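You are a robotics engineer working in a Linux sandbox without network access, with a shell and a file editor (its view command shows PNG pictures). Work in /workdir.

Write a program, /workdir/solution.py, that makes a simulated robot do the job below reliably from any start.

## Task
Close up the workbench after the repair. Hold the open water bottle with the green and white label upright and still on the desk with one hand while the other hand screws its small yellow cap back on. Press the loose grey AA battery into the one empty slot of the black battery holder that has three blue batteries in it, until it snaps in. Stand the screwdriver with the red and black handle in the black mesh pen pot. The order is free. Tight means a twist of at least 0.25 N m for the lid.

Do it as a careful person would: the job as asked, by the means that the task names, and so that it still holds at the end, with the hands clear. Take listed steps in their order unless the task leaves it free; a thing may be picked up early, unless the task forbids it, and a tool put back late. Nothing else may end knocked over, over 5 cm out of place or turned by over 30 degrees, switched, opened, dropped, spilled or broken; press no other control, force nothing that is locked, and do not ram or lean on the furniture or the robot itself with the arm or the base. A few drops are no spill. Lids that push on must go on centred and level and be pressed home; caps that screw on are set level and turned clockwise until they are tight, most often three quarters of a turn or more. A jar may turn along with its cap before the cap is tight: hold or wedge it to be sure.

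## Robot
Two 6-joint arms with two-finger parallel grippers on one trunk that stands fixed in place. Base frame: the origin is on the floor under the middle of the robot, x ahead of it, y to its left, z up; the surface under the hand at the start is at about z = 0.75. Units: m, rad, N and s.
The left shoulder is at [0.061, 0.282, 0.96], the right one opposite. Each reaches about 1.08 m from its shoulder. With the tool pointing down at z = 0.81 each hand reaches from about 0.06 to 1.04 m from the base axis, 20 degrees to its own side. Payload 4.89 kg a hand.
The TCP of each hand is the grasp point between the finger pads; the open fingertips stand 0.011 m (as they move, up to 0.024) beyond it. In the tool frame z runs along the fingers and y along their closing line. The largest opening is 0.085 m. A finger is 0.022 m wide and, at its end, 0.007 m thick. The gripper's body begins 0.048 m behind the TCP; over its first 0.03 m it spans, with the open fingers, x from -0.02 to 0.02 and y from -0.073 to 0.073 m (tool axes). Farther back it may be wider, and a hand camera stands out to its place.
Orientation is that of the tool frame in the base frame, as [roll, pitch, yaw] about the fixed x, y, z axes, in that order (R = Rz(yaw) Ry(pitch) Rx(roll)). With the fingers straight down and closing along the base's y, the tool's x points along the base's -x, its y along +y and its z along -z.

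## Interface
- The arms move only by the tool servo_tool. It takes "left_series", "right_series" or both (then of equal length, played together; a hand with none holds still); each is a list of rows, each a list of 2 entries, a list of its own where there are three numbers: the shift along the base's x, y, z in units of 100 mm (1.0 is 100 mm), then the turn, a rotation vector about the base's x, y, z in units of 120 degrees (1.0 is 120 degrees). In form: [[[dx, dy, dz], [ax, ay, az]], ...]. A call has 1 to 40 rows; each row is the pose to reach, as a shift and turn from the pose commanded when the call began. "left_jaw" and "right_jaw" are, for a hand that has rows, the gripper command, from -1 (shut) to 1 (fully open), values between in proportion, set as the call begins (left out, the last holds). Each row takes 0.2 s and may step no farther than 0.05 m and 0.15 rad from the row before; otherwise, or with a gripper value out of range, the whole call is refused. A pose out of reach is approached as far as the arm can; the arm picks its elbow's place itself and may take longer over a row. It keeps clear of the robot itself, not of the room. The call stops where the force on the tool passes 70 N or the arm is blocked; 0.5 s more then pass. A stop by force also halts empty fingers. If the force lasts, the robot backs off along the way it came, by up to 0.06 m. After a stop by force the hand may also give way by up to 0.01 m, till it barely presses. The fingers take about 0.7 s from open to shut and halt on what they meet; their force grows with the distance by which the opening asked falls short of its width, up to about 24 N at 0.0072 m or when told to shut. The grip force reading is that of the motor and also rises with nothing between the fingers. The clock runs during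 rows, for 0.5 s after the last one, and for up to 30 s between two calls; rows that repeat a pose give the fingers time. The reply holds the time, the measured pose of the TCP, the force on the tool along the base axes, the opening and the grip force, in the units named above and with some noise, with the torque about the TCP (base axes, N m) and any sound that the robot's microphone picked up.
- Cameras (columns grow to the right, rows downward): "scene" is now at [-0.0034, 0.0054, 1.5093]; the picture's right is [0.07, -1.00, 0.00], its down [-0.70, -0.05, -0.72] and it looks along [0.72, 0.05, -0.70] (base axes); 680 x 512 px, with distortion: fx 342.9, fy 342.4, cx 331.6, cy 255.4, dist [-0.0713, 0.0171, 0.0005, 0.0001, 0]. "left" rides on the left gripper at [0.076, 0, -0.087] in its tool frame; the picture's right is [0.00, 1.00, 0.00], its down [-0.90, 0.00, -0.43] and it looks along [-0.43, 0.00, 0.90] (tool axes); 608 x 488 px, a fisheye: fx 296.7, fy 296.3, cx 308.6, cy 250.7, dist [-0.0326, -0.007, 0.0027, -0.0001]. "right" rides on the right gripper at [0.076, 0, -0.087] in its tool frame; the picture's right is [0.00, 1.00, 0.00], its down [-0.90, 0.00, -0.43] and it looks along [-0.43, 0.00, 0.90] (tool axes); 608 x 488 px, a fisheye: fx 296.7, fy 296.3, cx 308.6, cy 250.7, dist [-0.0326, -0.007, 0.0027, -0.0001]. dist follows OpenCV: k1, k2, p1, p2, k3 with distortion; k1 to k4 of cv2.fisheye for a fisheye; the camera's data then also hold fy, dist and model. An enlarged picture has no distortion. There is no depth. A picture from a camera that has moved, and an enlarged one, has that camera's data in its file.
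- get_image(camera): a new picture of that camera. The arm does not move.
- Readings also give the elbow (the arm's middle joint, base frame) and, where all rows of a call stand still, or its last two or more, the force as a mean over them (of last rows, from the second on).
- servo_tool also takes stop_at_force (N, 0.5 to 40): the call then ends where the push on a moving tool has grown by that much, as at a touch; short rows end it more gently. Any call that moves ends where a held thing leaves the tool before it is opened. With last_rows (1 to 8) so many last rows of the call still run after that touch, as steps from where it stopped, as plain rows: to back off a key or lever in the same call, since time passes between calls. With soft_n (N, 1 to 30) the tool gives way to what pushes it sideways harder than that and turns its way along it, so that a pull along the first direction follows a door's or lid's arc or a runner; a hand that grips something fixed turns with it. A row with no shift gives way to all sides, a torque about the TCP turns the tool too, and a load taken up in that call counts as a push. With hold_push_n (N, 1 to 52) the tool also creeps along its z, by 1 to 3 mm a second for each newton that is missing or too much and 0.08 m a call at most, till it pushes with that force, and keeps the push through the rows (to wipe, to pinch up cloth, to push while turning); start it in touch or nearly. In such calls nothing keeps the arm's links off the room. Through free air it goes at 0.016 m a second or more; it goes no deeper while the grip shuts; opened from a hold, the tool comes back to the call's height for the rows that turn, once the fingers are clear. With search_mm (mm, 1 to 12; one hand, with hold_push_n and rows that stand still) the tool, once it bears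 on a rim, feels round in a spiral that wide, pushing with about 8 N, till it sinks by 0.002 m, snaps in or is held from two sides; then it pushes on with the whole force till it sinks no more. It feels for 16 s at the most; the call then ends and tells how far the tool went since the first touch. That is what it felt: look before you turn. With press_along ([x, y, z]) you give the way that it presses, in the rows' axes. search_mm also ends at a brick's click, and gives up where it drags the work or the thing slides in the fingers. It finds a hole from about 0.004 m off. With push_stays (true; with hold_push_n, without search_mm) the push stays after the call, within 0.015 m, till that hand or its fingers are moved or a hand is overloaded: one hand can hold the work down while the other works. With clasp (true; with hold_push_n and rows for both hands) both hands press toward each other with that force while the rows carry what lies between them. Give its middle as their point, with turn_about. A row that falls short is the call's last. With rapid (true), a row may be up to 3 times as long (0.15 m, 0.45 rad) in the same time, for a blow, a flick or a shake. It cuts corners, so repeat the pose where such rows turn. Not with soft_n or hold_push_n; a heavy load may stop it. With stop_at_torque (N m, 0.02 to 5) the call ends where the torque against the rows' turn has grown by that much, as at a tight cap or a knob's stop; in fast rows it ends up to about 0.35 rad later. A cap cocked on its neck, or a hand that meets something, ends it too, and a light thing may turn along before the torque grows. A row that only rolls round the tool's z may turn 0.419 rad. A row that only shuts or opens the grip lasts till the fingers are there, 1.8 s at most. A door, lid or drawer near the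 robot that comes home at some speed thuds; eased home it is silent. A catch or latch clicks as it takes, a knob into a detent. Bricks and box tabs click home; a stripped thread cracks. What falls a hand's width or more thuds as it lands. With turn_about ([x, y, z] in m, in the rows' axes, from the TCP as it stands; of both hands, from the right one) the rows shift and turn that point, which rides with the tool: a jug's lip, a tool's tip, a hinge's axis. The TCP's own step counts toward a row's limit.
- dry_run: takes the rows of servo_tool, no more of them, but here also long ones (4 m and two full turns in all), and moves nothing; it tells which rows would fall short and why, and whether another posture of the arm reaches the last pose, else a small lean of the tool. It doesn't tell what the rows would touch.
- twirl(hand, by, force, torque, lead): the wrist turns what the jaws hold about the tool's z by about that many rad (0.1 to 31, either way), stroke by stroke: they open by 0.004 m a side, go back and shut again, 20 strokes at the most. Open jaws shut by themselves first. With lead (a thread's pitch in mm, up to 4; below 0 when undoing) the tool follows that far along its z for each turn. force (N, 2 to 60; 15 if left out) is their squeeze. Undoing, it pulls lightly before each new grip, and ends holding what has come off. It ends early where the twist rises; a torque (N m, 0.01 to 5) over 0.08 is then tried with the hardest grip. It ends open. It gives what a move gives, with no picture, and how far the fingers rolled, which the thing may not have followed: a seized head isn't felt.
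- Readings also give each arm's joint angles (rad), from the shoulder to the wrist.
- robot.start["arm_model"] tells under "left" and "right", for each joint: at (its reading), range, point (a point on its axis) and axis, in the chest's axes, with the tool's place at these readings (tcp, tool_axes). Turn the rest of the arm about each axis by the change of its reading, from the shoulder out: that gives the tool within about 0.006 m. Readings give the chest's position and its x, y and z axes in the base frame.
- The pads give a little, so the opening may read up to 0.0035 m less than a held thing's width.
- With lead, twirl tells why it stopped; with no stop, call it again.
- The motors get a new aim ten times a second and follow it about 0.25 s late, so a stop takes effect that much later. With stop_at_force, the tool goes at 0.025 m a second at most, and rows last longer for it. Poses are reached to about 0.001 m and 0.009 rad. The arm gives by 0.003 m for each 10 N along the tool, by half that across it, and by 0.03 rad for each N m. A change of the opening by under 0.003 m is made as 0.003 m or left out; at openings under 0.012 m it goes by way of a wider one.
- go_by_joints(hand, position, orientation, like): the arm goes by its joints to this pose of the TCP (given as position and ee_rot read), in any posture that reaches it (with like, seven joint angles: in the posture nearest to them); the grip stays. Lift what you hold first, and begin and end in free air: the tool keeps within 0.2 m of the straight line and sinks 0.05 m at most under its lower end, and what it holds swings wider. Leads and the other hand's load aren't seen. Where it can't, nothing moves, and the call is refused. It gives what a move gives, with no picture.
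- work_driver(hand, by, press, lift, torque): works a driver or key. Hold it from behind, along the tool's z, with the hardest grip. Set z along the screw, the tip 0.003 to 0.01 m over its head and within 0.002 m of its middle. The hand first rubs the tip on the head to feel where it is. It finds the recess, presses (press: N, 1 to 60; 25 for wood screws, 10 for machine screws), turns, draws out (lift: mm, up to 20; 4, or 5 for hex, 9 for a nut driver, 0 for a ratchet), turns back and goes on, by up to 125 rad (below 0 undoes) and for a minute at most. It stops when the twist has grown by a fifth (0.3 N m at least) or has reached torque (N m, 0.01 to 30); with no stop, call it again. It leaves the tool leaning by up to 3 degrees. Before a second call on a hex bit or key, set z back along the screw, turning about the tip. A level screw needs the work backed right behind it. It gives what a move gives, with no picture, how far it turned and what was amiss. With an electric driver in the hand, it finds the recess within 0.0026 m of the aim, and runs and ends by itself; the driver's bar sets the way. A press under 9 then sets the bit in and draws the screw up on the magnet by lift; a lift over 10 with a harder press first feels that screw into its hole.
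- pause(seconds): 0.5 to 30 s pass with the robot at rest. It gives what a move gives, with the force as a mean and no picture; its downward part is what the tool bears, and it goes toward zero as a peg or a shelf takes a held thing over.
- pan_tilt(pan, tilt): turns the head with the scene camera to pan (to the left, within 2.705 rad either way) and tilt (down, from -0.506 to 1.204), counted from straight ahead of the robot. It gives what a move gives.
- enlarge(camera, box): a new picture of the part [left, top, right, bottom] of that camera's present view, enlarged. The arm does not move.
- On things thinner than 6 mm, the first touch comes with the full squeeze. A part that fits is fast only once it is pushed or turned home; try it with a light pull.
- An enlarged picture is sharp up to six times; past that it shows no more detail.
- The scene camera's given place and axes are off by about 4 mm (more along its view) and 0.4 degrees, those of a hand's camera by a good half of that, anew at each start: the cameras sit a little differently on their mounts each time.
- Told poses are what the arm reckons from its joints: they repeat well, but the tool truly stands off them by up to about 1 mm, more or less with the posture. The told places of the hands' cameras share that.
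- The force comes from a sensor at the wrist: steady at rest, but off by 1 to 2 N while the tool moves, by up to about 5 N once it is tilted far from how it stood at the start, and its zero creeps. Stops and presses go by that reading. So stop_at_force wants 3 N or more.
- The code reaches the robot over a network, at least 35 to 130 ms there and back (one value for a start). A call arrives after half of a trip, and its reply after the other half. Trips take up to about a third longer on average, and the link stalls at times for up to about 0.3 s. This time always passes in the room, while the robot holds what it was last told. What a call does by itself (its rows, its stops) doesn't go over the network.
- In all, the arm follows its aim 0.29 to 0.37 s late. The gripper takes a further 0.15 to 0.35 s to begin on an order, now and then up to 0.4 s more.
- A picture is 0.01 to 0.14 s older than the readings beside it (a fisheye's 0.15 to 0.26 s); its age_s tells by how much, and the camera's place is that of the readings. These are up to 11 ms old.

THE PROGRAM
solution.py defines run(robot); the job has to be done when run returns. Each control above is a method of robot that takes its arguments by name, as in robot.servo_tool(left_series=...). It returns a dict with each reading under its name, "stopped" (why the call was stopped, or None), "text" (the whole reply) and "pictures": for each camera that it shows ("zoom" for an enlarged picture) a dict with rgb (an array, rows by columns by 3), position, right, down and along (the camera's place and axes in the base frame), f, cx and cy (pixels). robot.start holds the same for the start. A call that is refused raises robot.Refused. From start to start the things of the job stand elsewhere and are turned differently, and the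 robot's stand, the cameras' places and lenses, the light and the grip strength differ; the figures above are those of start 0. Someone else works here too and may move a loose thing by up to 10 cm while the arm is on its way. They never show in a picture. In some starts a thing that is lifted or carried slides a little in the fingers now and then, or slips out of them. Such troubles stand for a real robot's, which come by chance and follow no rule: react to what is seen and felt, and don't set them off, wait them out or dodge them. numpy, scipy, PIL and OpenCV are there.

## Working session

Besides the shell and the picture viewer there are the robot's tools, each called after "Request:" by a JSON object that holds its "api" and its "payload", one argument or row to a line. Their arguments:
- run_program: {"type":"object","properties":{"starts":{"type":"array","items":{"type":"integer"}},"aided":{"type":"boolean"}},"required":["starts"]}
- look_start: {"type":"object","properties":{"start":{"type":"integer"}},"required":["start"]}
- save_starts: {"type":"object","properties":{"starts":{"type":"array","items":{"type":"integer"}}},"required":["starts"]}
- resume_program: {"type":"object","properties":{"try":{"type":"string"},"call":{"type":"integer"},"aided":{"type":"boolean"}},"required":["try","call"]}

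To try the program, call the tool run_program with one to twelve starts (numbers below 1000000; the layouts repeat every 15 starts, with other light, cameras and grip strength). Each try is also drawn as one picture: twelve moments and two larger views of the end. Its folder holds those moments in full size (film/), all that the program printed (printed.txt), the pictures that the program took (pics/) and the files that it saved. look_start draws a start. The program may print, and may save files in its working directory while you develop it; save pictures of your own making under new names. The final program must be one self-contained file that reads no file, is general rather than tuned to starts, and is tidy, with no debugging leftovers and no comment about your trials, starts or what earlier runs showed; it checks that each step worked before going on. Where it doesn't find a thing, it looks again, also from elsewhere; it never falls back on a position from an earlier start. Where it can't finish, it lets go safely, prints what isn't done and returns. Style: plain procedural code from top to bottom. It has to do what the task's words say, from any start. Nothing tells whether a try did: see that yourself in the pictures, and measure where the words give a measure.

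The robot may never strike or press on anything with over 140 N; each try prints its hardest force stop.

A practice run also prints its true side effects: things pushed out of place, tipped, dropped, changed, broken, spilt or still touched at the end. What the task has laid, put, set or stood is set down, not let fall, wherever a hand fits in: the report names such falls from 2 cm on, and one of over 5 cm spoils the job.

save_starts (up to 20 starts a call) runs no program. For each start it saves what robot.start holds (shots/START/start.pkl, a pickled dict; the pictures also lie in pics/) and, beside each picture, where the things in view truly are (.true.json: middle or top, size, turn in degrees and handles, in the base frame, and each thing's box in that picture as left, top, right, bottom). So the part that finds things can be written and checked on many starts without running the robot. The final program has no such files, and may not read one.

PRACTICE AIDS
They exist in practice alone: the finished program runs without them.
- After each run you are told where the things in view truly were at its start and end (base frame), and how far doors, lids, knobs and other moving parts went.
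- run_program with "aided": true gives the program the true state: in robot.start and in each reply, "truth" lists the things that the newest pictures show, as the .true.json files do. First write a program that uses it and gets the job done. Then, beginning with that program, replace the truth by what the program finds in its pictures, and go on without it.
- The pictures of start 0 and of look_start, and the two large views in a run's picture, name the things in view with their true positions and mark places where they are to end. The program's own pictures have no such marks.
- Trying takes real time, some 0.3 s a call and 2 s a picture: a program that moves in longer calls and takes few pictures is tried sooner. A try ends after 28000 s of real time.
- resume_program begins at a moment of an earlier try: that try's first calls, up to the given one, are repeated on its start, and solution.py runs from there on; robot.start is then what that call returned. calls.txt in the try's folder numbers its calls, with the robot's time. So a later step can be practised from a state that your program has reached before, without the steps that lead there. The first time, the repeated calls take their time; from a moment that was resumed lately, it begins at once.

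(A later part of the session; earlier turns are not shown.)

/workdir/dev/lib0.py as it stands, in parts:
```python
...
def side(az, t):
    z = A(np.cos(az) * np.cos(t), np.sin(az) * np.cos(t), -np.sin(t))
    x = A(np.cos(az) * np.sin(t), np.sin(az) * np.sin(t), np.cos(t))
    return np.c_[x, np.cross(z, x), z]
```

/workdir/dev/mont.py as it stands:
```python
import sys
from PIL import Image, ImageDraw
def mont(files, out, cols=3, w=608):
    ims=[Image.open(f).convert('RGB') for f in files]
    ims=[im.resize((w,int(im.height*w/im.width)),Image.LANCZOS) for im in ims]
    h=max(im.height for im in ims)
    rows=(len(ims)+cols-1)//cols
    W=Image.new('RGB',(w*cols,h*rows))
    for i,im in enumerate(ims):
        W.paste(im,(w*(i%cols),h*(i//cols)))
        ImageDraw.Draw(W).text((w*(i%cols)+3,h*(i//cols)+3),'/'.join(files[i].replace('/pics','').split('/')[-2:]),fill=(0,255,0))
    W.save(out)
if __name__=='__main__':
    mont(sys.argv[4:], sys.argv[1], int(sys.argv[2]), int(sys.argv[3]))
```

```bash
cd /workdir; grep -v "joints allow.*\]$" runs/004_start0/printed.txt | cut -c1-250 | head -24; P=runs/004_start0/pics; ls $P/*.png; python3 dev/mont.py /tmp/a.png 4 480 $(ls $P/*.png | tail -n +4)
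```

```text
t=2.6 left p=[0.4951, 0.224, 1.085] rot=[3.138, 0.004, 2.267] F=[0.5, 0.2, -0.2] T=[-0.03, 0.09, 0.0] open=0.0851 gf=0.0 stop=None
t=8.7 left p=[0.4944, 0.2234, 1.0655] rot=[-3.131, -1.36, -0.885] F=[2.9, -4.2, -0.1] T=[0.17, 0.09, 0.05] open=0.0851 gf=0.1 stop=None
[-0.44, -0.005, 0.0, 2.651, 3.513, 0.33, 2.463]
t=10.7 left p=[0.4947, 0.2235, 0.8651] rot=[-3.124, -1.363, -0.894] F=[2.5, -4.4, 0.4] T=[0.24, 0.13, 0.13] open=0.0851 gf=0.1 stop=None
[-0.442, 0.997, 0.0, 2.599, 4.466, 0.326, 2.466]
t=12.9 left p=[0.5719, 0.1315, 0.8651] rot=[-3.133, -1.361, -0.882] F=[2.5, -4.1, -0.2] T=[0.15, 0.07, 0.09] open=0.0851 gf=0.0 stop=None
[-0.075, 0.934, 0.0, 2.272, 4.428, 0.653, 2.857]
t=14.8 left p=[0.5719, 0.1317, 0.8651] rot=[-3.131, -1.361, -0.882] F=[2.6, -4.1, -0.2] T=[0.15, 0.08, 0.09] open=0.0664 gf=0.1 stop=None
t=16.6 left p=[0.5719, 0.1317, 0.8651] rot=[-3.131, -1.361, -0.882] F=[2.6, -4.2, 0.1] T=[0.17, 0.09, 0.12] open=0.0632 gf=1.4 stop=None
t=19.1 left p=[0.5718, 0.1318, 0.8652] rot=[-3.131, -1.363, -0.883] F=[2.2, -4.0, -0.1] T=[0.18, 0.07, 0.09] open=0.0616 gf=15.0 stop=None
{'name': 'water bottle', 'centre': [0.572, 0.132, 0.856], 'yaw': -77.0, 'tilt': 0, 'foot_top_z': [0.75, 0.963]}
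t=20.8 right p=[0.5099, -0.0098, 1.0862] rot=[-3.138, 0.0, -3.142] F=[-0.2, -0.5, -1.0] T=[0.07, -0.01, 0.01] open=0.0504 gf=0.0 stop=None
t=22.8 right p=[0.5104, -0.01, 0.8565] rot=[3.141, 0.0, 3.142] F=[0.5, 0.4, 0.2] T=[-0.06, 0.08, 0.01] open=0.0499 gf=0.1 stop=None
t=24.9 right p=[0.5102, -0.0099, 0.7759] rot=[3.141, 0.0, 3.142] F=[0.0, 0.1, 0.1] T=[-0.02, 0.01, 0.02] open=0.0499 gf=0.1 stop=None
t=27.3 right p=[0.5102, -0.0099, 0.7759] rot=[3.141, 0.0, 3.142] F=[-0.1, -0.3, 0.0] T=[0.03, -0.01, 0.02] open=0.0317 gf=23.6 stop=None
t=29.4 right p=[0.5102, -0.0099, 1.0364] rot=[3.141, 0.0, 3.142] F=[0.4, 0.4, -1.1] T=[-0.05, 0.06, 0.0] open=0.0312 gf=24.0 stop=None
{'name': 'lid', 'centre': [0.51, -0.01, 1.018], 'yaw': -83.0, 'tilt': 0, 'foot_top_z': [1.012, 1.025]}
t=31.3 right p=[0.5712, 0.1323, 1.0198] rot=[3.141, 0.0, 3.142] F=[0.5, -0.2, -0.1] T=[0.03, 0.07, 0.0] open=0.0312 gf=23.7 stop=None
{'name': 'lid', 'centre': [0.571, 0.132, 1.002], 'yaw': -83.0, 'tilt': 0, 'foot_top_z': [0.995, 1.008]}
t=32.6 right p=[0.5719, 0.1321, 0.9949] rot=[3.141, 0.0, 3.142] F=[0.3, -0.1, 0.1] T=[0.02, 0.06, 0.02] open=0.0312 gf=23.6 stop=None
{'name': 'lid', 'centre': [0.572, 0.132, 0.977], 'yaw': -83.0, 'tilt': 0, 'foot_top_z': [0.97, 0.983]}
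t=37.2 right p=[0.5722, 0.1321, 0.9807] rot=[3.141, 0.0, 3.142] F=[0.4, -0.4, 0.1] T=[0.03, 0.04, 0.01] open=0.0312 gf=24.2 stop=stopped in row 19 (right hand): the force on the tool changed by as much as was asked; the commanded pose now lies on the
   >> right joints allow a turn about the tool's z of: [2.269, -3.665] | stopped in row 19 (right hand): the force on the tool changed by as much as was asked; the commanded pose now lies on the row's line, as far along as the tool got
{'name': 'lid', 'centre': [0.572, 0.132, 0.963], 'yaw': -83.0, 'tilt': 0, 'foot_top_z': [0.956, 0.97]}
runs/004_start0/pics/000_left.png
runs/004_start0/pics/000_right.png
runs/004_start0/pics/000_scene.png
runs/004_start0/pics/001_zoom.png
runs/004_start0/pics/002_zoom.png
runs/004_start0/pics/007_left.png
runs/004_start0/pics/009_left.png
runs/004_start0/pics/014_left.png
runs/004_start0/pics/015_scene.png
runs/004_start0/pics/018_zoom.png
runs/004_start0/pics/023_zoom.png
runs/004_start0/pics/026_zoom.png
runs/004_start0/pics/028_left.png
runs/004_start0/pics/031_zoom.png
runs/004_start0/pics/033_zoom.png
runs/004_start0/pics/036_zoom.png
runs/004_start0/pics/037_zoom.png
```

View /tmp/a.png

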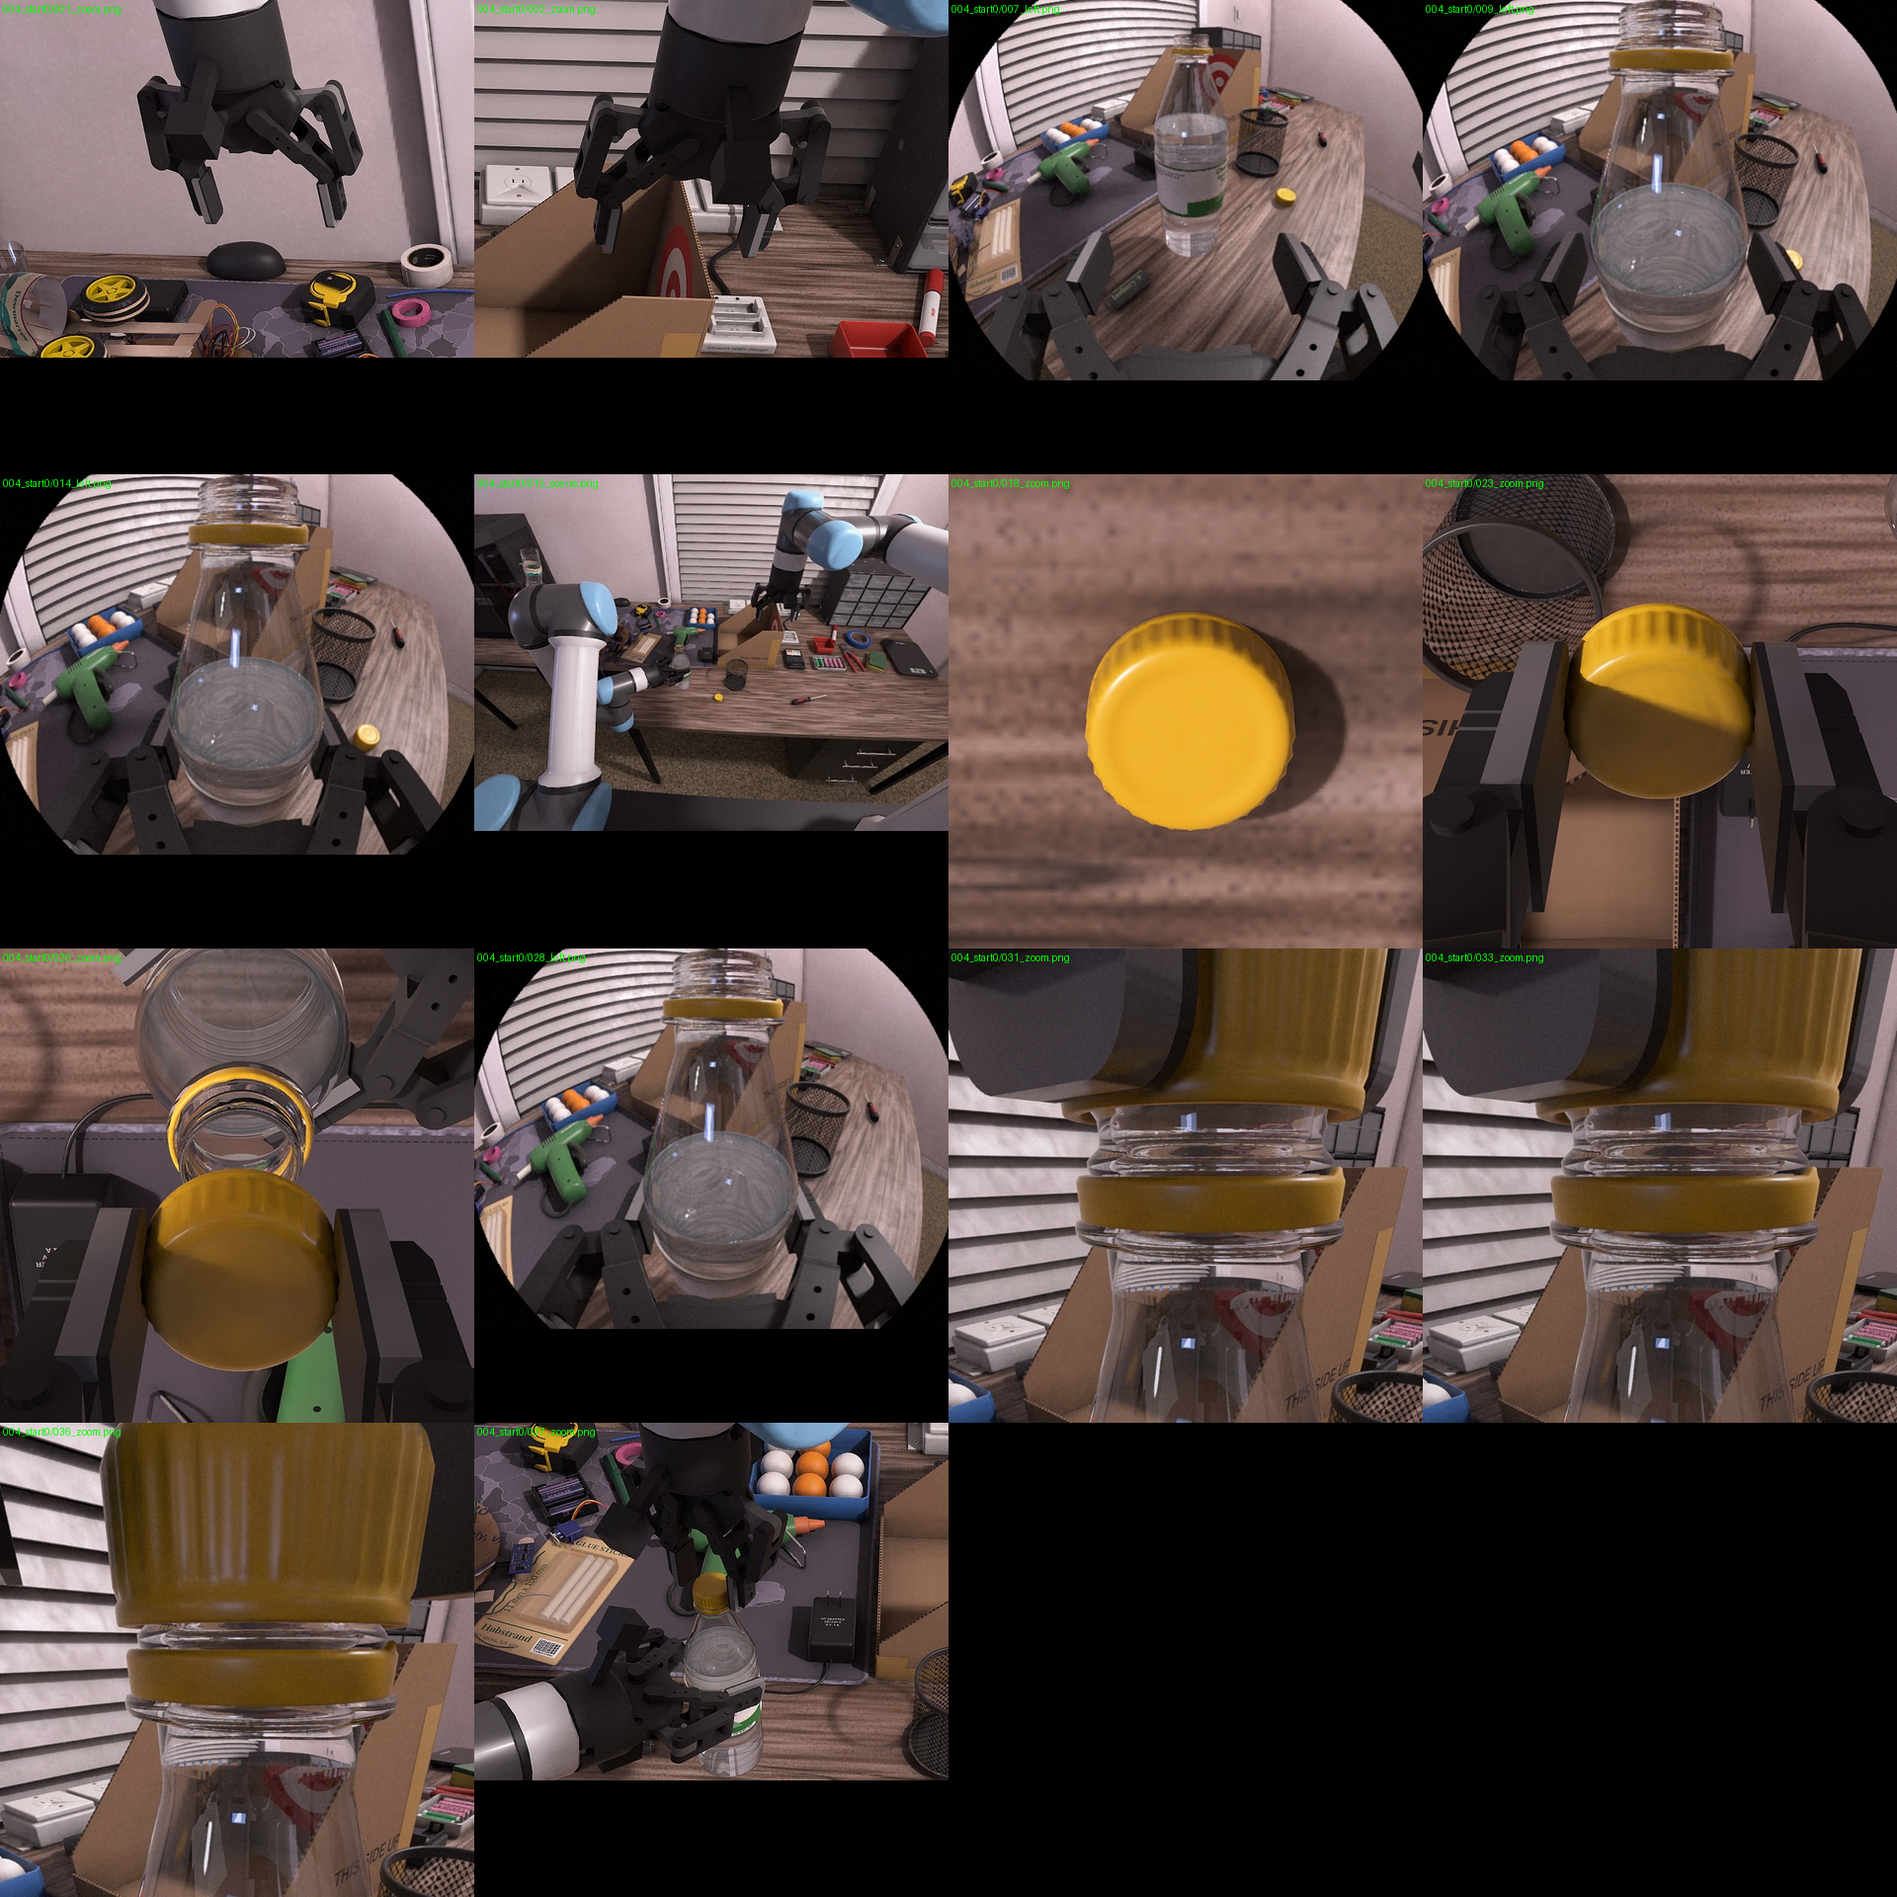

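```bash
cd /workdir; cat > dev/p1_base.py <<'EOF'
"""Close up the workbench: cap the bottle, fit the battery, stand the screwdriver in the pot."""

import cv2
import numpy as np
from scipy.optimize import least_squares
from scipy.spatial.transform import Rotation

# ---------------------------------------------------------------- sizes (m) and state

HANDS = ("left", "right")
SIDE = {"left": 1.0, "right": -1.0}
OTHER = {"left": "right", "right": "left"}
UP = np.array([0.0, 0.0, 1.0])
FULL_OPENING = 0.085
JOINT_LOW = np.array([-2.967, -1.658, 0.035, -1.152, 0.0, -3.054])
JOINT_HIGH = np.array([2.967, 1.955, 2.862, 4.765, 2.967, 3.054])

BOTTLE_RADIUS, BOTTLE_HEIGHT = 0.032, 0.213
CAP_RADIUS, CAP_HEIGHT = 0.016, 0.013
CELL_RADIUS, CELL_LENGTH = 0.0072, 0.050
HOLDER_HEIGHT, SLOT_PITCH = 0.020, 0.0149
POT_RADIUS, POT_HEIGHT = 0.040, 0.098
DRIVER_LENGTH, HANDLE_RADIUS = 0.144, 0.0095
CLUTTER_HEIGHT = 0.21

state = {}   # the robot, its latest reading, the desk's height and the cameras' corrections
things = {}  # where each thing of the job was last seen: its middle "at" and, if long, its "axis"


def require(condition, complaint):
    if not condition:
        raise RuntimeError(complaint)


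# ---------------------------------------------------------------- geometry


def vec(*values):
    return np.array(values, float)


def unit(v):
    return v / np.linalg.norm(v)


def heading(angle):
    return vec(np.cos(angle), np.sin(angle), 0.0)


def bearing(v):
    return np.arctan2(v[1], v[0])


def level_distance(a, b):
    return np.linalg.norm((a - b)[:2])


def at_height(point, height):
    """The point over or under the given one that lies this high above the desk."""
    return vec(point[0], point[1], state["desk"] + height)


def turn(axis, angle):
    return Rotation.from_rotvec(axis * angle).as_matrix()


def tool_frame(camera_side, lean=0.0):
    """Fingers down with the camera toward a bearing; a positive lean lifts the camera's side."""
    x = heading(camera_side) * np.cos(lean) + UP * np.sin(lean)
    z = heading(camera_side) * np.sin(lean) - UP * np.cos(lean)
    return np.column_stack([x, np.cross(z, x), z])


def finger_reach(opening):
    """How far the fingertips stand beyond the TCP; the linkage pushes them out as it shuts."""
    return 0.024 - 0.92 * (0.057 - np.sqrt(0.057 ** 2 - (opening / 2 - 0.005) ** 2))


# ---------------------------------------------------------------- the arms and their clearance


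def arm_posture(hand, p, frame):
    """The six joint angles and the corners of the arm at a pose, or None out of reach."""
    s, along = SIDE[hand], frame[:, 2]
    shoulder = vec(0.06, 0.42 * s, 0.96)
    wrist = p - 0.242 * along
    spread = level_distance(wrist, shoulder)
    if spread < 0.14:
        return None
    swing = bearing(wrist - shoulder) + s * np.arcsin(0.131 / spread)
    ahead, across = heading(swing), heading(swing + np.pi / 2)
    pitch = np.arctan2(-along @ ahead, -along[2])
    link = ahead * np.cos(pitch) - UP * np.sin(pitch)
    fore = wrist - 0.1 * link + 0.131 * s * across
    out, rise = (fore - shoulder) @ ahead, fore[2] - shoulder[2]
    fold = (out ** 2 + rise ** 2 - 0.425 ** 2 - 0.392 ** 2) / (2 * 0.425 * 0.392)
    if abs(fold) > 1:
        return None
    bend = np.arccos(fold)
    lift = np.arctan2(out, rise) - np.arctan2(0.392 * np.sin(bend), 0.425 + 0.392 * np.cos(bend))
    joints = vec(-s * swing, lift, bend, lift + bend - pitch,
                 np.arccos(np.clip(-s * along @ across, -1, 1)),
                 np.arctan2(-s * link @ frame[:, 1], -link @ frame[:, 0]))
    elbow = shoulder + 0.425 * (ahead * np.sin(lift) + UP * np.cos(lift))
    inward = -0.135 * s * across
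    return joints, [shoulder, shoulder + inward, elbow + inward, elbow, fore, fore + inward, wrist]


def frame_of(hand, joints):
    """The tool's orientation at these joint angles."""
    s = SIDE[hand]
    return (turn(UP, -s * joints[0]) @ turn(vec(0, 1, 0), joints[1] + joints[2] - joints[3])
            @ turn(vec(s, 0, 0), joints[4] - np.pi / 2) @ turn(UP, s * joints[5]) @ tool_frame(np.pi))


def hand_balls(p, frame, opening):
    """The fingers (first four rows), gripper, camera and wrist as rows of x, y, z and radius."""
    half = opening / 2
    balls = [[x, s * (half + 0.003), finger_reach(opening) - 0.007, 0.007]
             for s in (1, -1) for x in (0.005, -0.005)]
    for s in (1, -1):
        balls += [[0, s * (half + 0.008), -0.008, 0.014], [0, s * (half + 0.014), -0.030, 0.020],
                  [0, s * (0.036 + 0.4 * half), -0.052, 0.020], [0, s * (0.046 + 0.2 * half), -0.070, 0.020],
                  [0, s * 0.018, -0.078, 0.030]]
    balls += [[0, 0, z, 0.041] for z in np.arange(-0.105, -0.27, -0.026)]
    balls += [[0.082, 0, -0.101, 0.026], [0.055, 0, -0.120, 0.016]]
    balls = np.array(balls, float)
    balls[:, :3] = p + balls[:, :3] @ frame.T
    return balls


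def arm_balls(corners):
    """The links between the corners as rows of x, y, z and radius, from the shoulder out."""
    links = zip(corners, corners[1:], (0.06, 0.052, 0.057, 0.041, 0.043, 0.043), (3, 10, 3, 11, 4, 3))
    return np.vstack([np.c_[np.linspace(a, b, count), np.full(count, radius)] for a, b, radius, count in links])


def body_balls(hand, p, frame, opening):
    return np.vstack([hand_balls(p, frame, opening), arm_balls(arm_posture(hand, p, frame)[1])])


def posts(ignore):
    """The loose things on the desk as upright cylinders: rows of x, y, radius and height."""
    shapes = {"bottle": [(0, 0.033, 0.15), (0, 0.027, 0.175), (0, 0.019, 0.219)],
              "pot": [(0, 0.042, 0.10)], "cap": [(0, 0.017, 0.014)],
              "battery": [(along, 0.009, 0.015) for along in (-0.018, -0.006, 0.006, 0.018)],
              "screwdriver": [(along, 0.012, 0.02) for along in np.linspace(-0.063, 0.063, 8)]}
    rows = []
    for name, thing in things.items():
        if name in shapes and name not in ignore:
            for along, radius, height in shapes[name]:
                middle = thing["at"] + along * thing.get("axis", UP)
                rows.append([middle[0], middle[1], radius, height + thing.get("sticks_out", 0.0)])
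    return np.array(rows).reshape(-1, 4)


def gap_to_posts(balls, cylinders):
    out = np.linalg.norm(balls[:, None, :2] - cylinders[:, :2], axis=2) - cylinders[:, 2]
    over = balls[:, None, 2] - state["desk"] - cylinders[:, 3]
    gaps = np.hypot(np.maximum(out, 0), np.maximum(over, 0)) + np.minimum(np.maximum(out, over), 0)
    return np.min(gaps - balls[:, 3:], initial=1.0)


def gap_between(balls, others):
    return np.min(np.linalg.norm(balls[:, None, :3] - others[:, :3], axis=2) - balls[:, 3:] - others[:, 3])


def surroundings(hand, ignore=(), clutter=True):
    """What a hand has to keep clear of: the loose things, the clutter behind them, the other arm."""
    other = OTHER[hand]
    return {"posts": posts(ignore), "back": state["back"] if clutter else np.inf,
            "other": body_balls(other, *pose(other), reading(other, "opening"))}


def clearance(hand, p, frame, opening, around, load=()):
    """The least room (m) that the arm has at a pose; closeness to a joint's limit counts as little room."""
    posture = arm_posture(hand, p, frame)
    if posture is None:
        return -1.0
    joints, corners = posture
    gripper, arm = hand_balls(p, frame, opening), arm_balls(corners)
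    carried = np.array([[*(p + frame @ ball[:3]), ball[3]] for ball in load]).reshape(-1, 4)
    outer = np.vstack([gripper, arm[16:], carried])
    over_desk = outer[:, 2] - state["desk"]
    before, above = around["back"] - outer[:, 0], over_desk - CLUTTER_HEIGHT
    to_clutter = np.hypot(np.maximum(before, 0), np.maximum(above, 0)) + np.minimum(np.maximum(before, above), 0)
    stand = np.maximum(outer[:, 0] - 0.18, over_desk - 0.06)
    pedestal = np.array([[*corners[0][:2], 0.065, corners[0][2] + 0.06 - state["desk"]]])
    return min(0.15 * np.min(np.minimum(joints - JOINT_LOW, JOINT_HIGH - joints) - [0, 0, 0, 0, 0.2, 0.05]),
               gap_to_posts(outer, around["posts"]),
               np.min(to_clutter - outer[:, 3]),
               np.min(stand - outer[:, 3]),
               np.min(gripper[14:, 2] - gripper[14:, 3]) - state["desk"],
               np.min(arm[:, 2] - arm[:, 3]) - state["desk"],
               gap_to_posts(np.vstack([gripper, arm[24:]]), pedestal),
               gap_between(np.vstack([gripper, arm[28:]]), arm[:10]),
               gap_between(gripper[:14], arm[16:27]),
               gap_between(gripper[-2:], arm[16:27]),
               gap_between(np.vstack([gripper, arm]), around["other"]))


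# ---------------------------------------------------------------- moving


def command(name, **arguments):
    reply = getattr(state["robot"], name)(**arguments)
    if "left_position" in reply:
        state["reading"] = reply
    return reply


def reading(hand, name):
    return np.array(state["reading"][hand + "_" + name], float)


def pose(hand):
    return reading(hand, "position"), Rotation.from_euler("xyz", reading(hand, "ee_rot")).as_matrix()


def play(hand, poses, **options):
    """Send poses as rows, in as many calls as it takes; the last reply tells of a stop."""
    for first in range(0, len(poses), 28):
        p0, frame0 = pose(hand)
        rows = [[((p - p0) / 0.1).tolist(),
                 (Rotation.from_matrix(frame @ frame0.T).as_rotvec() / np.radians(120)).tolist()]
                for p, frame in poses[first:first + 28]]
        reply = command("servo_tool", **{hand + "_series": rows}, **options)
        if reply["stopped"]:
            break
    return reply


def straight(start, end, step):
    """Poses along the line between two poses, the end included."""
    spin = Rotation.from_matrix(end[1] @ start[1].T).as_rotvec()
    count = int(max(np.linalg.norm(end[0] - start[0]) / step, np.linalg.norm(spin) / 0.08)) + 1
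    return [(start[0] + (end[0] - start[0]) * k / count, turn(spin, k / count) @ start[1])
            for k in range(1, count + 1)]


def sweep(hand, start, end, step):
    """Like straight, but the tool turns the way round that its joints allow."""
    postures = arm_posture(hand, *start), arm_posture(hand, *end)
    if None in postures:
        return None
    first, change = postures[0][0], postures[1][0] - postures[0][0]
    spin = abs(change[0]) + abs(change[1] + change[2] - change[3]) + abs(change[4]) + abs(change[5])
    count = int(max(np.linalg.norm(end[0] - start[0]) / step, spin / 0.1)) + 1
    return [(start[0] + (end[0] - start[0]) * k / count, frame_of(hand, first + change * k / count))
            for k in range(1, count + 1)]


def move(hand, p, frame=None, step=0.02):
    """Go straight to a pose, and fail if something stops the arm."""
    end = (p, pose(hand)[1] if frame is None else frame)
    reply = play(hand, straight(pose(hand), end, step) + [end])
    require(not reply["stopped"], f"the {hand} hand was stopped: {reply['stopped']}")


def settle(hand, p, frame):
    """Go straight to a pose and trim away what the arm falls short of it."""
    for _ in range(3):
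        move(hand, p, frame, step=0.012)
        here, facing = pose(hand)
        if np.linalg.norm(here - p) < 0.0006 and Rotation.from_matrix(facing @ frame.T).magnitude() < 0.008:
            break


def feel_towards(hand, p, force=4.0, step=0.002, frame=None):
    """Creep toward a point; True if the hand touched something on the way."""
    end = (p, pose(hand)[1] if frame is None else frame)
    return bool(play(hand, straight(pose(hand), end, step), stop_at_force=force)["stopped"])


def hold_still(hand, rows=3, **options):
    return command("servo_tool", **{hand + "_series": [[[0, 0, 0], [0, 0, 0]]] * rows}, **options)


def set_jaw(hand, opening):
    """Ask for an opening; gives the one that the fingers reach."""
    hold_still(hand, 2, **{hand + "_jaw": float(np.clip(2 * opening / FULL_OPENING - 1, -1, 1))})
    return float(reading(hand, "opening"))


def home_pose(hand):
    return vec(0.46, 0.36 * SIDE[hand], state["desk"] + 0.40), tool_frame(np.pi)


def route(hand, start, end, opening, around, load=(), step=0.03):
    """The lowest way between two poses that leaves enough room: its least room and its poses."""
    ends = [clearance(hand, *place, opening, around, load) for place in (start, end)]
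    wanted = min(0.025, min(ends) - 0.003)
    best = (-np.inf, None)
    for by_home in (False, True):
        for height in (-np.inf, 0.10, 0.16, 0.22, 0.28, 0.34, 0.40):
            raised = [(vec(p[0], p[1], max(p[2], state["desk"] + height)), frame) for p, frame in (start, end)]
            stops = [start, raised[0]] + [home_pose(hand)] * by_home + [raised[1], end]
            legs = [sweep(hand, a, b, step) for a, b in zip(stops, stops[1:]) if b[0] is not a[0]]
            if None in legs:
                continue
            poses = [place for leg in legs for place in leg]
            postures = [arm_posture(hand, *place) for place in [start] + poses]
            if None in postures or np.abs(np.diff([joints for joints, _ in postures], axis=0)).max() > 0.6:
                continue
            room = min(clearance(hand, *place, opening, around, load) for place in poses)
            if room >= wanted:
                return max(room, 0.0), poses
            if room > best[0]:
                best = (room, poses)
    return best


def travel(hand, p, frame, ignore=(), clutter=True, load=(), step=0.03):
    """Go to a pose round or over whatever stands in the way."""
    room, poses = route(hand, pose(hand), (p, frame), float(reading(hand, "opening")),
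                        surroundings(hand, ignore, clutter), load, step)
    require(room >= 0, f"the {hand} hand has no clear way")
    reply = play(hand, poses + poses[-1:])
    require(not reply["stopped"], f"the {hand} hand was stopped: {reply['stopped']}")
    require(np.linalg.norm(pose(hand)[0] - p) < 0.01, f"the {hand} hand fell short")


def go_home(hand):
    travel(hand, *home_pose(hand))
EOF
cat > dev/t_ik.py <<'EOF'
import pickle, time
exec(open('/workdir/dev/p1_base.py').read())
state['desk']=0.75; state['back']=0.66
for s in (0,5,9):
    d=pickle.load(open(f'/workdir/shots/{s}/start.pkl','rb')); state['reading']=d
    for h in HANDS:
        j,c=arm_posture(h,*pose(h)); print(np.round(j,3), d[h+'_joint angles'], np.round(c[3],3), d[h+'_elbow'], np.abs(frame_of(h,j)-pose(h)[1]).max(), clearance(h,*pose(h),0.085,surroundings(h)))
R=Rotation.from_euler('xyz',[-3.133, -1.361, -0.882]).as_matrix()
j,c=arm_posture('left',vec(0.5719, 0.1315, 0.8651),R); print(np.round(j,3),[-0.075, 0.934, 0.0, 2.272, 4.428, 0.653, 2.857], np.abs(frame_of('left',j)-R).max())
for h in HANDS:
    R=Rotation.from_euler('xyz',[2.7, -0.5, -0.882]).as_matrix(); j,c=arm_posture(h,vec(0.5,0,0.9),R); print(np.abs(frame_of(h,j)-R).max())
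a=surroundings('left'); t=time.time()
for i in range(200): clearance('left',vec(0.5719, 0.1315, 0.8651),R,0.085,a)
print((time.time()-t)/200)
# the stand's cross-beam in a scene picture
d=pickle.load(open('/workdir/shots/1/start.pkl','rb')); p=d['pictures']['scene']
for u,v in [(300,350),(52,492),(610,484),(334,470)]:
    n=cv2.undistortPoints(np.array([[[u,v]]],float),np.array([[p['f'],0,p['cx']],[0,p['fy'],p['cy']],[0,0,1]]),p['dist'])[0,0]
    ray=n[0]*p['right']+n[1]*p['down']+p['along']; print(p['position']+ray*(0.797-p['position'][2])/ray[2])
EOF
python3 dev/t_ik.py
```

```text
[-1.000e-03  1.960e-01  1.380e+00  1.576e+00  1.569e+00 -2.000e-03] [-0.007, 0.194, 0.0, 1.382, 1.576, 1.569, -0.007] [0.143 0.42  1.377] [0.1419, 0.4141, 1.3769] 1.2213537473049207e-16 0.12635653398047433
[0.263 0.093 1.537 1.63  1.571 0.263] [0.257, 0.091, 0.0, 1.539, 1.63, 1.571, 0.257] [ 0.098 -0.41   1.383] [0.0959, -0.4031, 1.383] 2.220446049250313e-16 0.13837163710934983
[0.283 0.118 1.555 1.673 1.571 0.283] [0.276, 0.115, 0.0, 1.559, 1.674, 1.571, 0.278] [0.108 0.406 1.382] [0.105, 0.3999, 1.3821] 1.4007892068512717e-16 0.13924603609935418
[ 0.09  -0.08   1.54   1.462  1.573  0.092] [0.084, -0.082, 0.0, 1.541, 1.461, 1.573, 0.084] [ 0.026 -0.423  1.384] [0.0249, -0.4157, 1.3841] 1.3292318634672284e-16 0.13108611327409145
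[ 0.088 -0.086  1.626  1.54   1.57   0.088] [0.082, -0.087, 0.0, 1.628, 1.539, 1.571, 0.082] [0.024 0.423 1.383] [0.0219, 0.416, 1.3828] 2.220446049250313e-16 0.13111275401170278
[0.232 0.058 1.544 1.604 1.571 0.231] [0.227, 0.056, 0.0, 1.545, 1.602, 1.571, 0.227] [ 0.084 -0.414  1.384] [0.0819, -0.4081, 1.3839] 2.220446049250313e-16 0.1370936135983429
[-0.067  0.934  2.268  4.427  0.66   2.862] [-0.075, 0.934, 0.0, 2.272, 4.428, 0.653, 2.857] 4.440892098500626e-16
3.3306690738754696e-16
2.220446049250313e-16
0.0003696179389953613
[0.14682119 0.07112071 0.797     ]
[-0.13053397  0.54880584  0.797     ]
[-0.13201802 -0.55119401  0.797     ]
[-0.09027242 -0.00463536  0.797     ]
```

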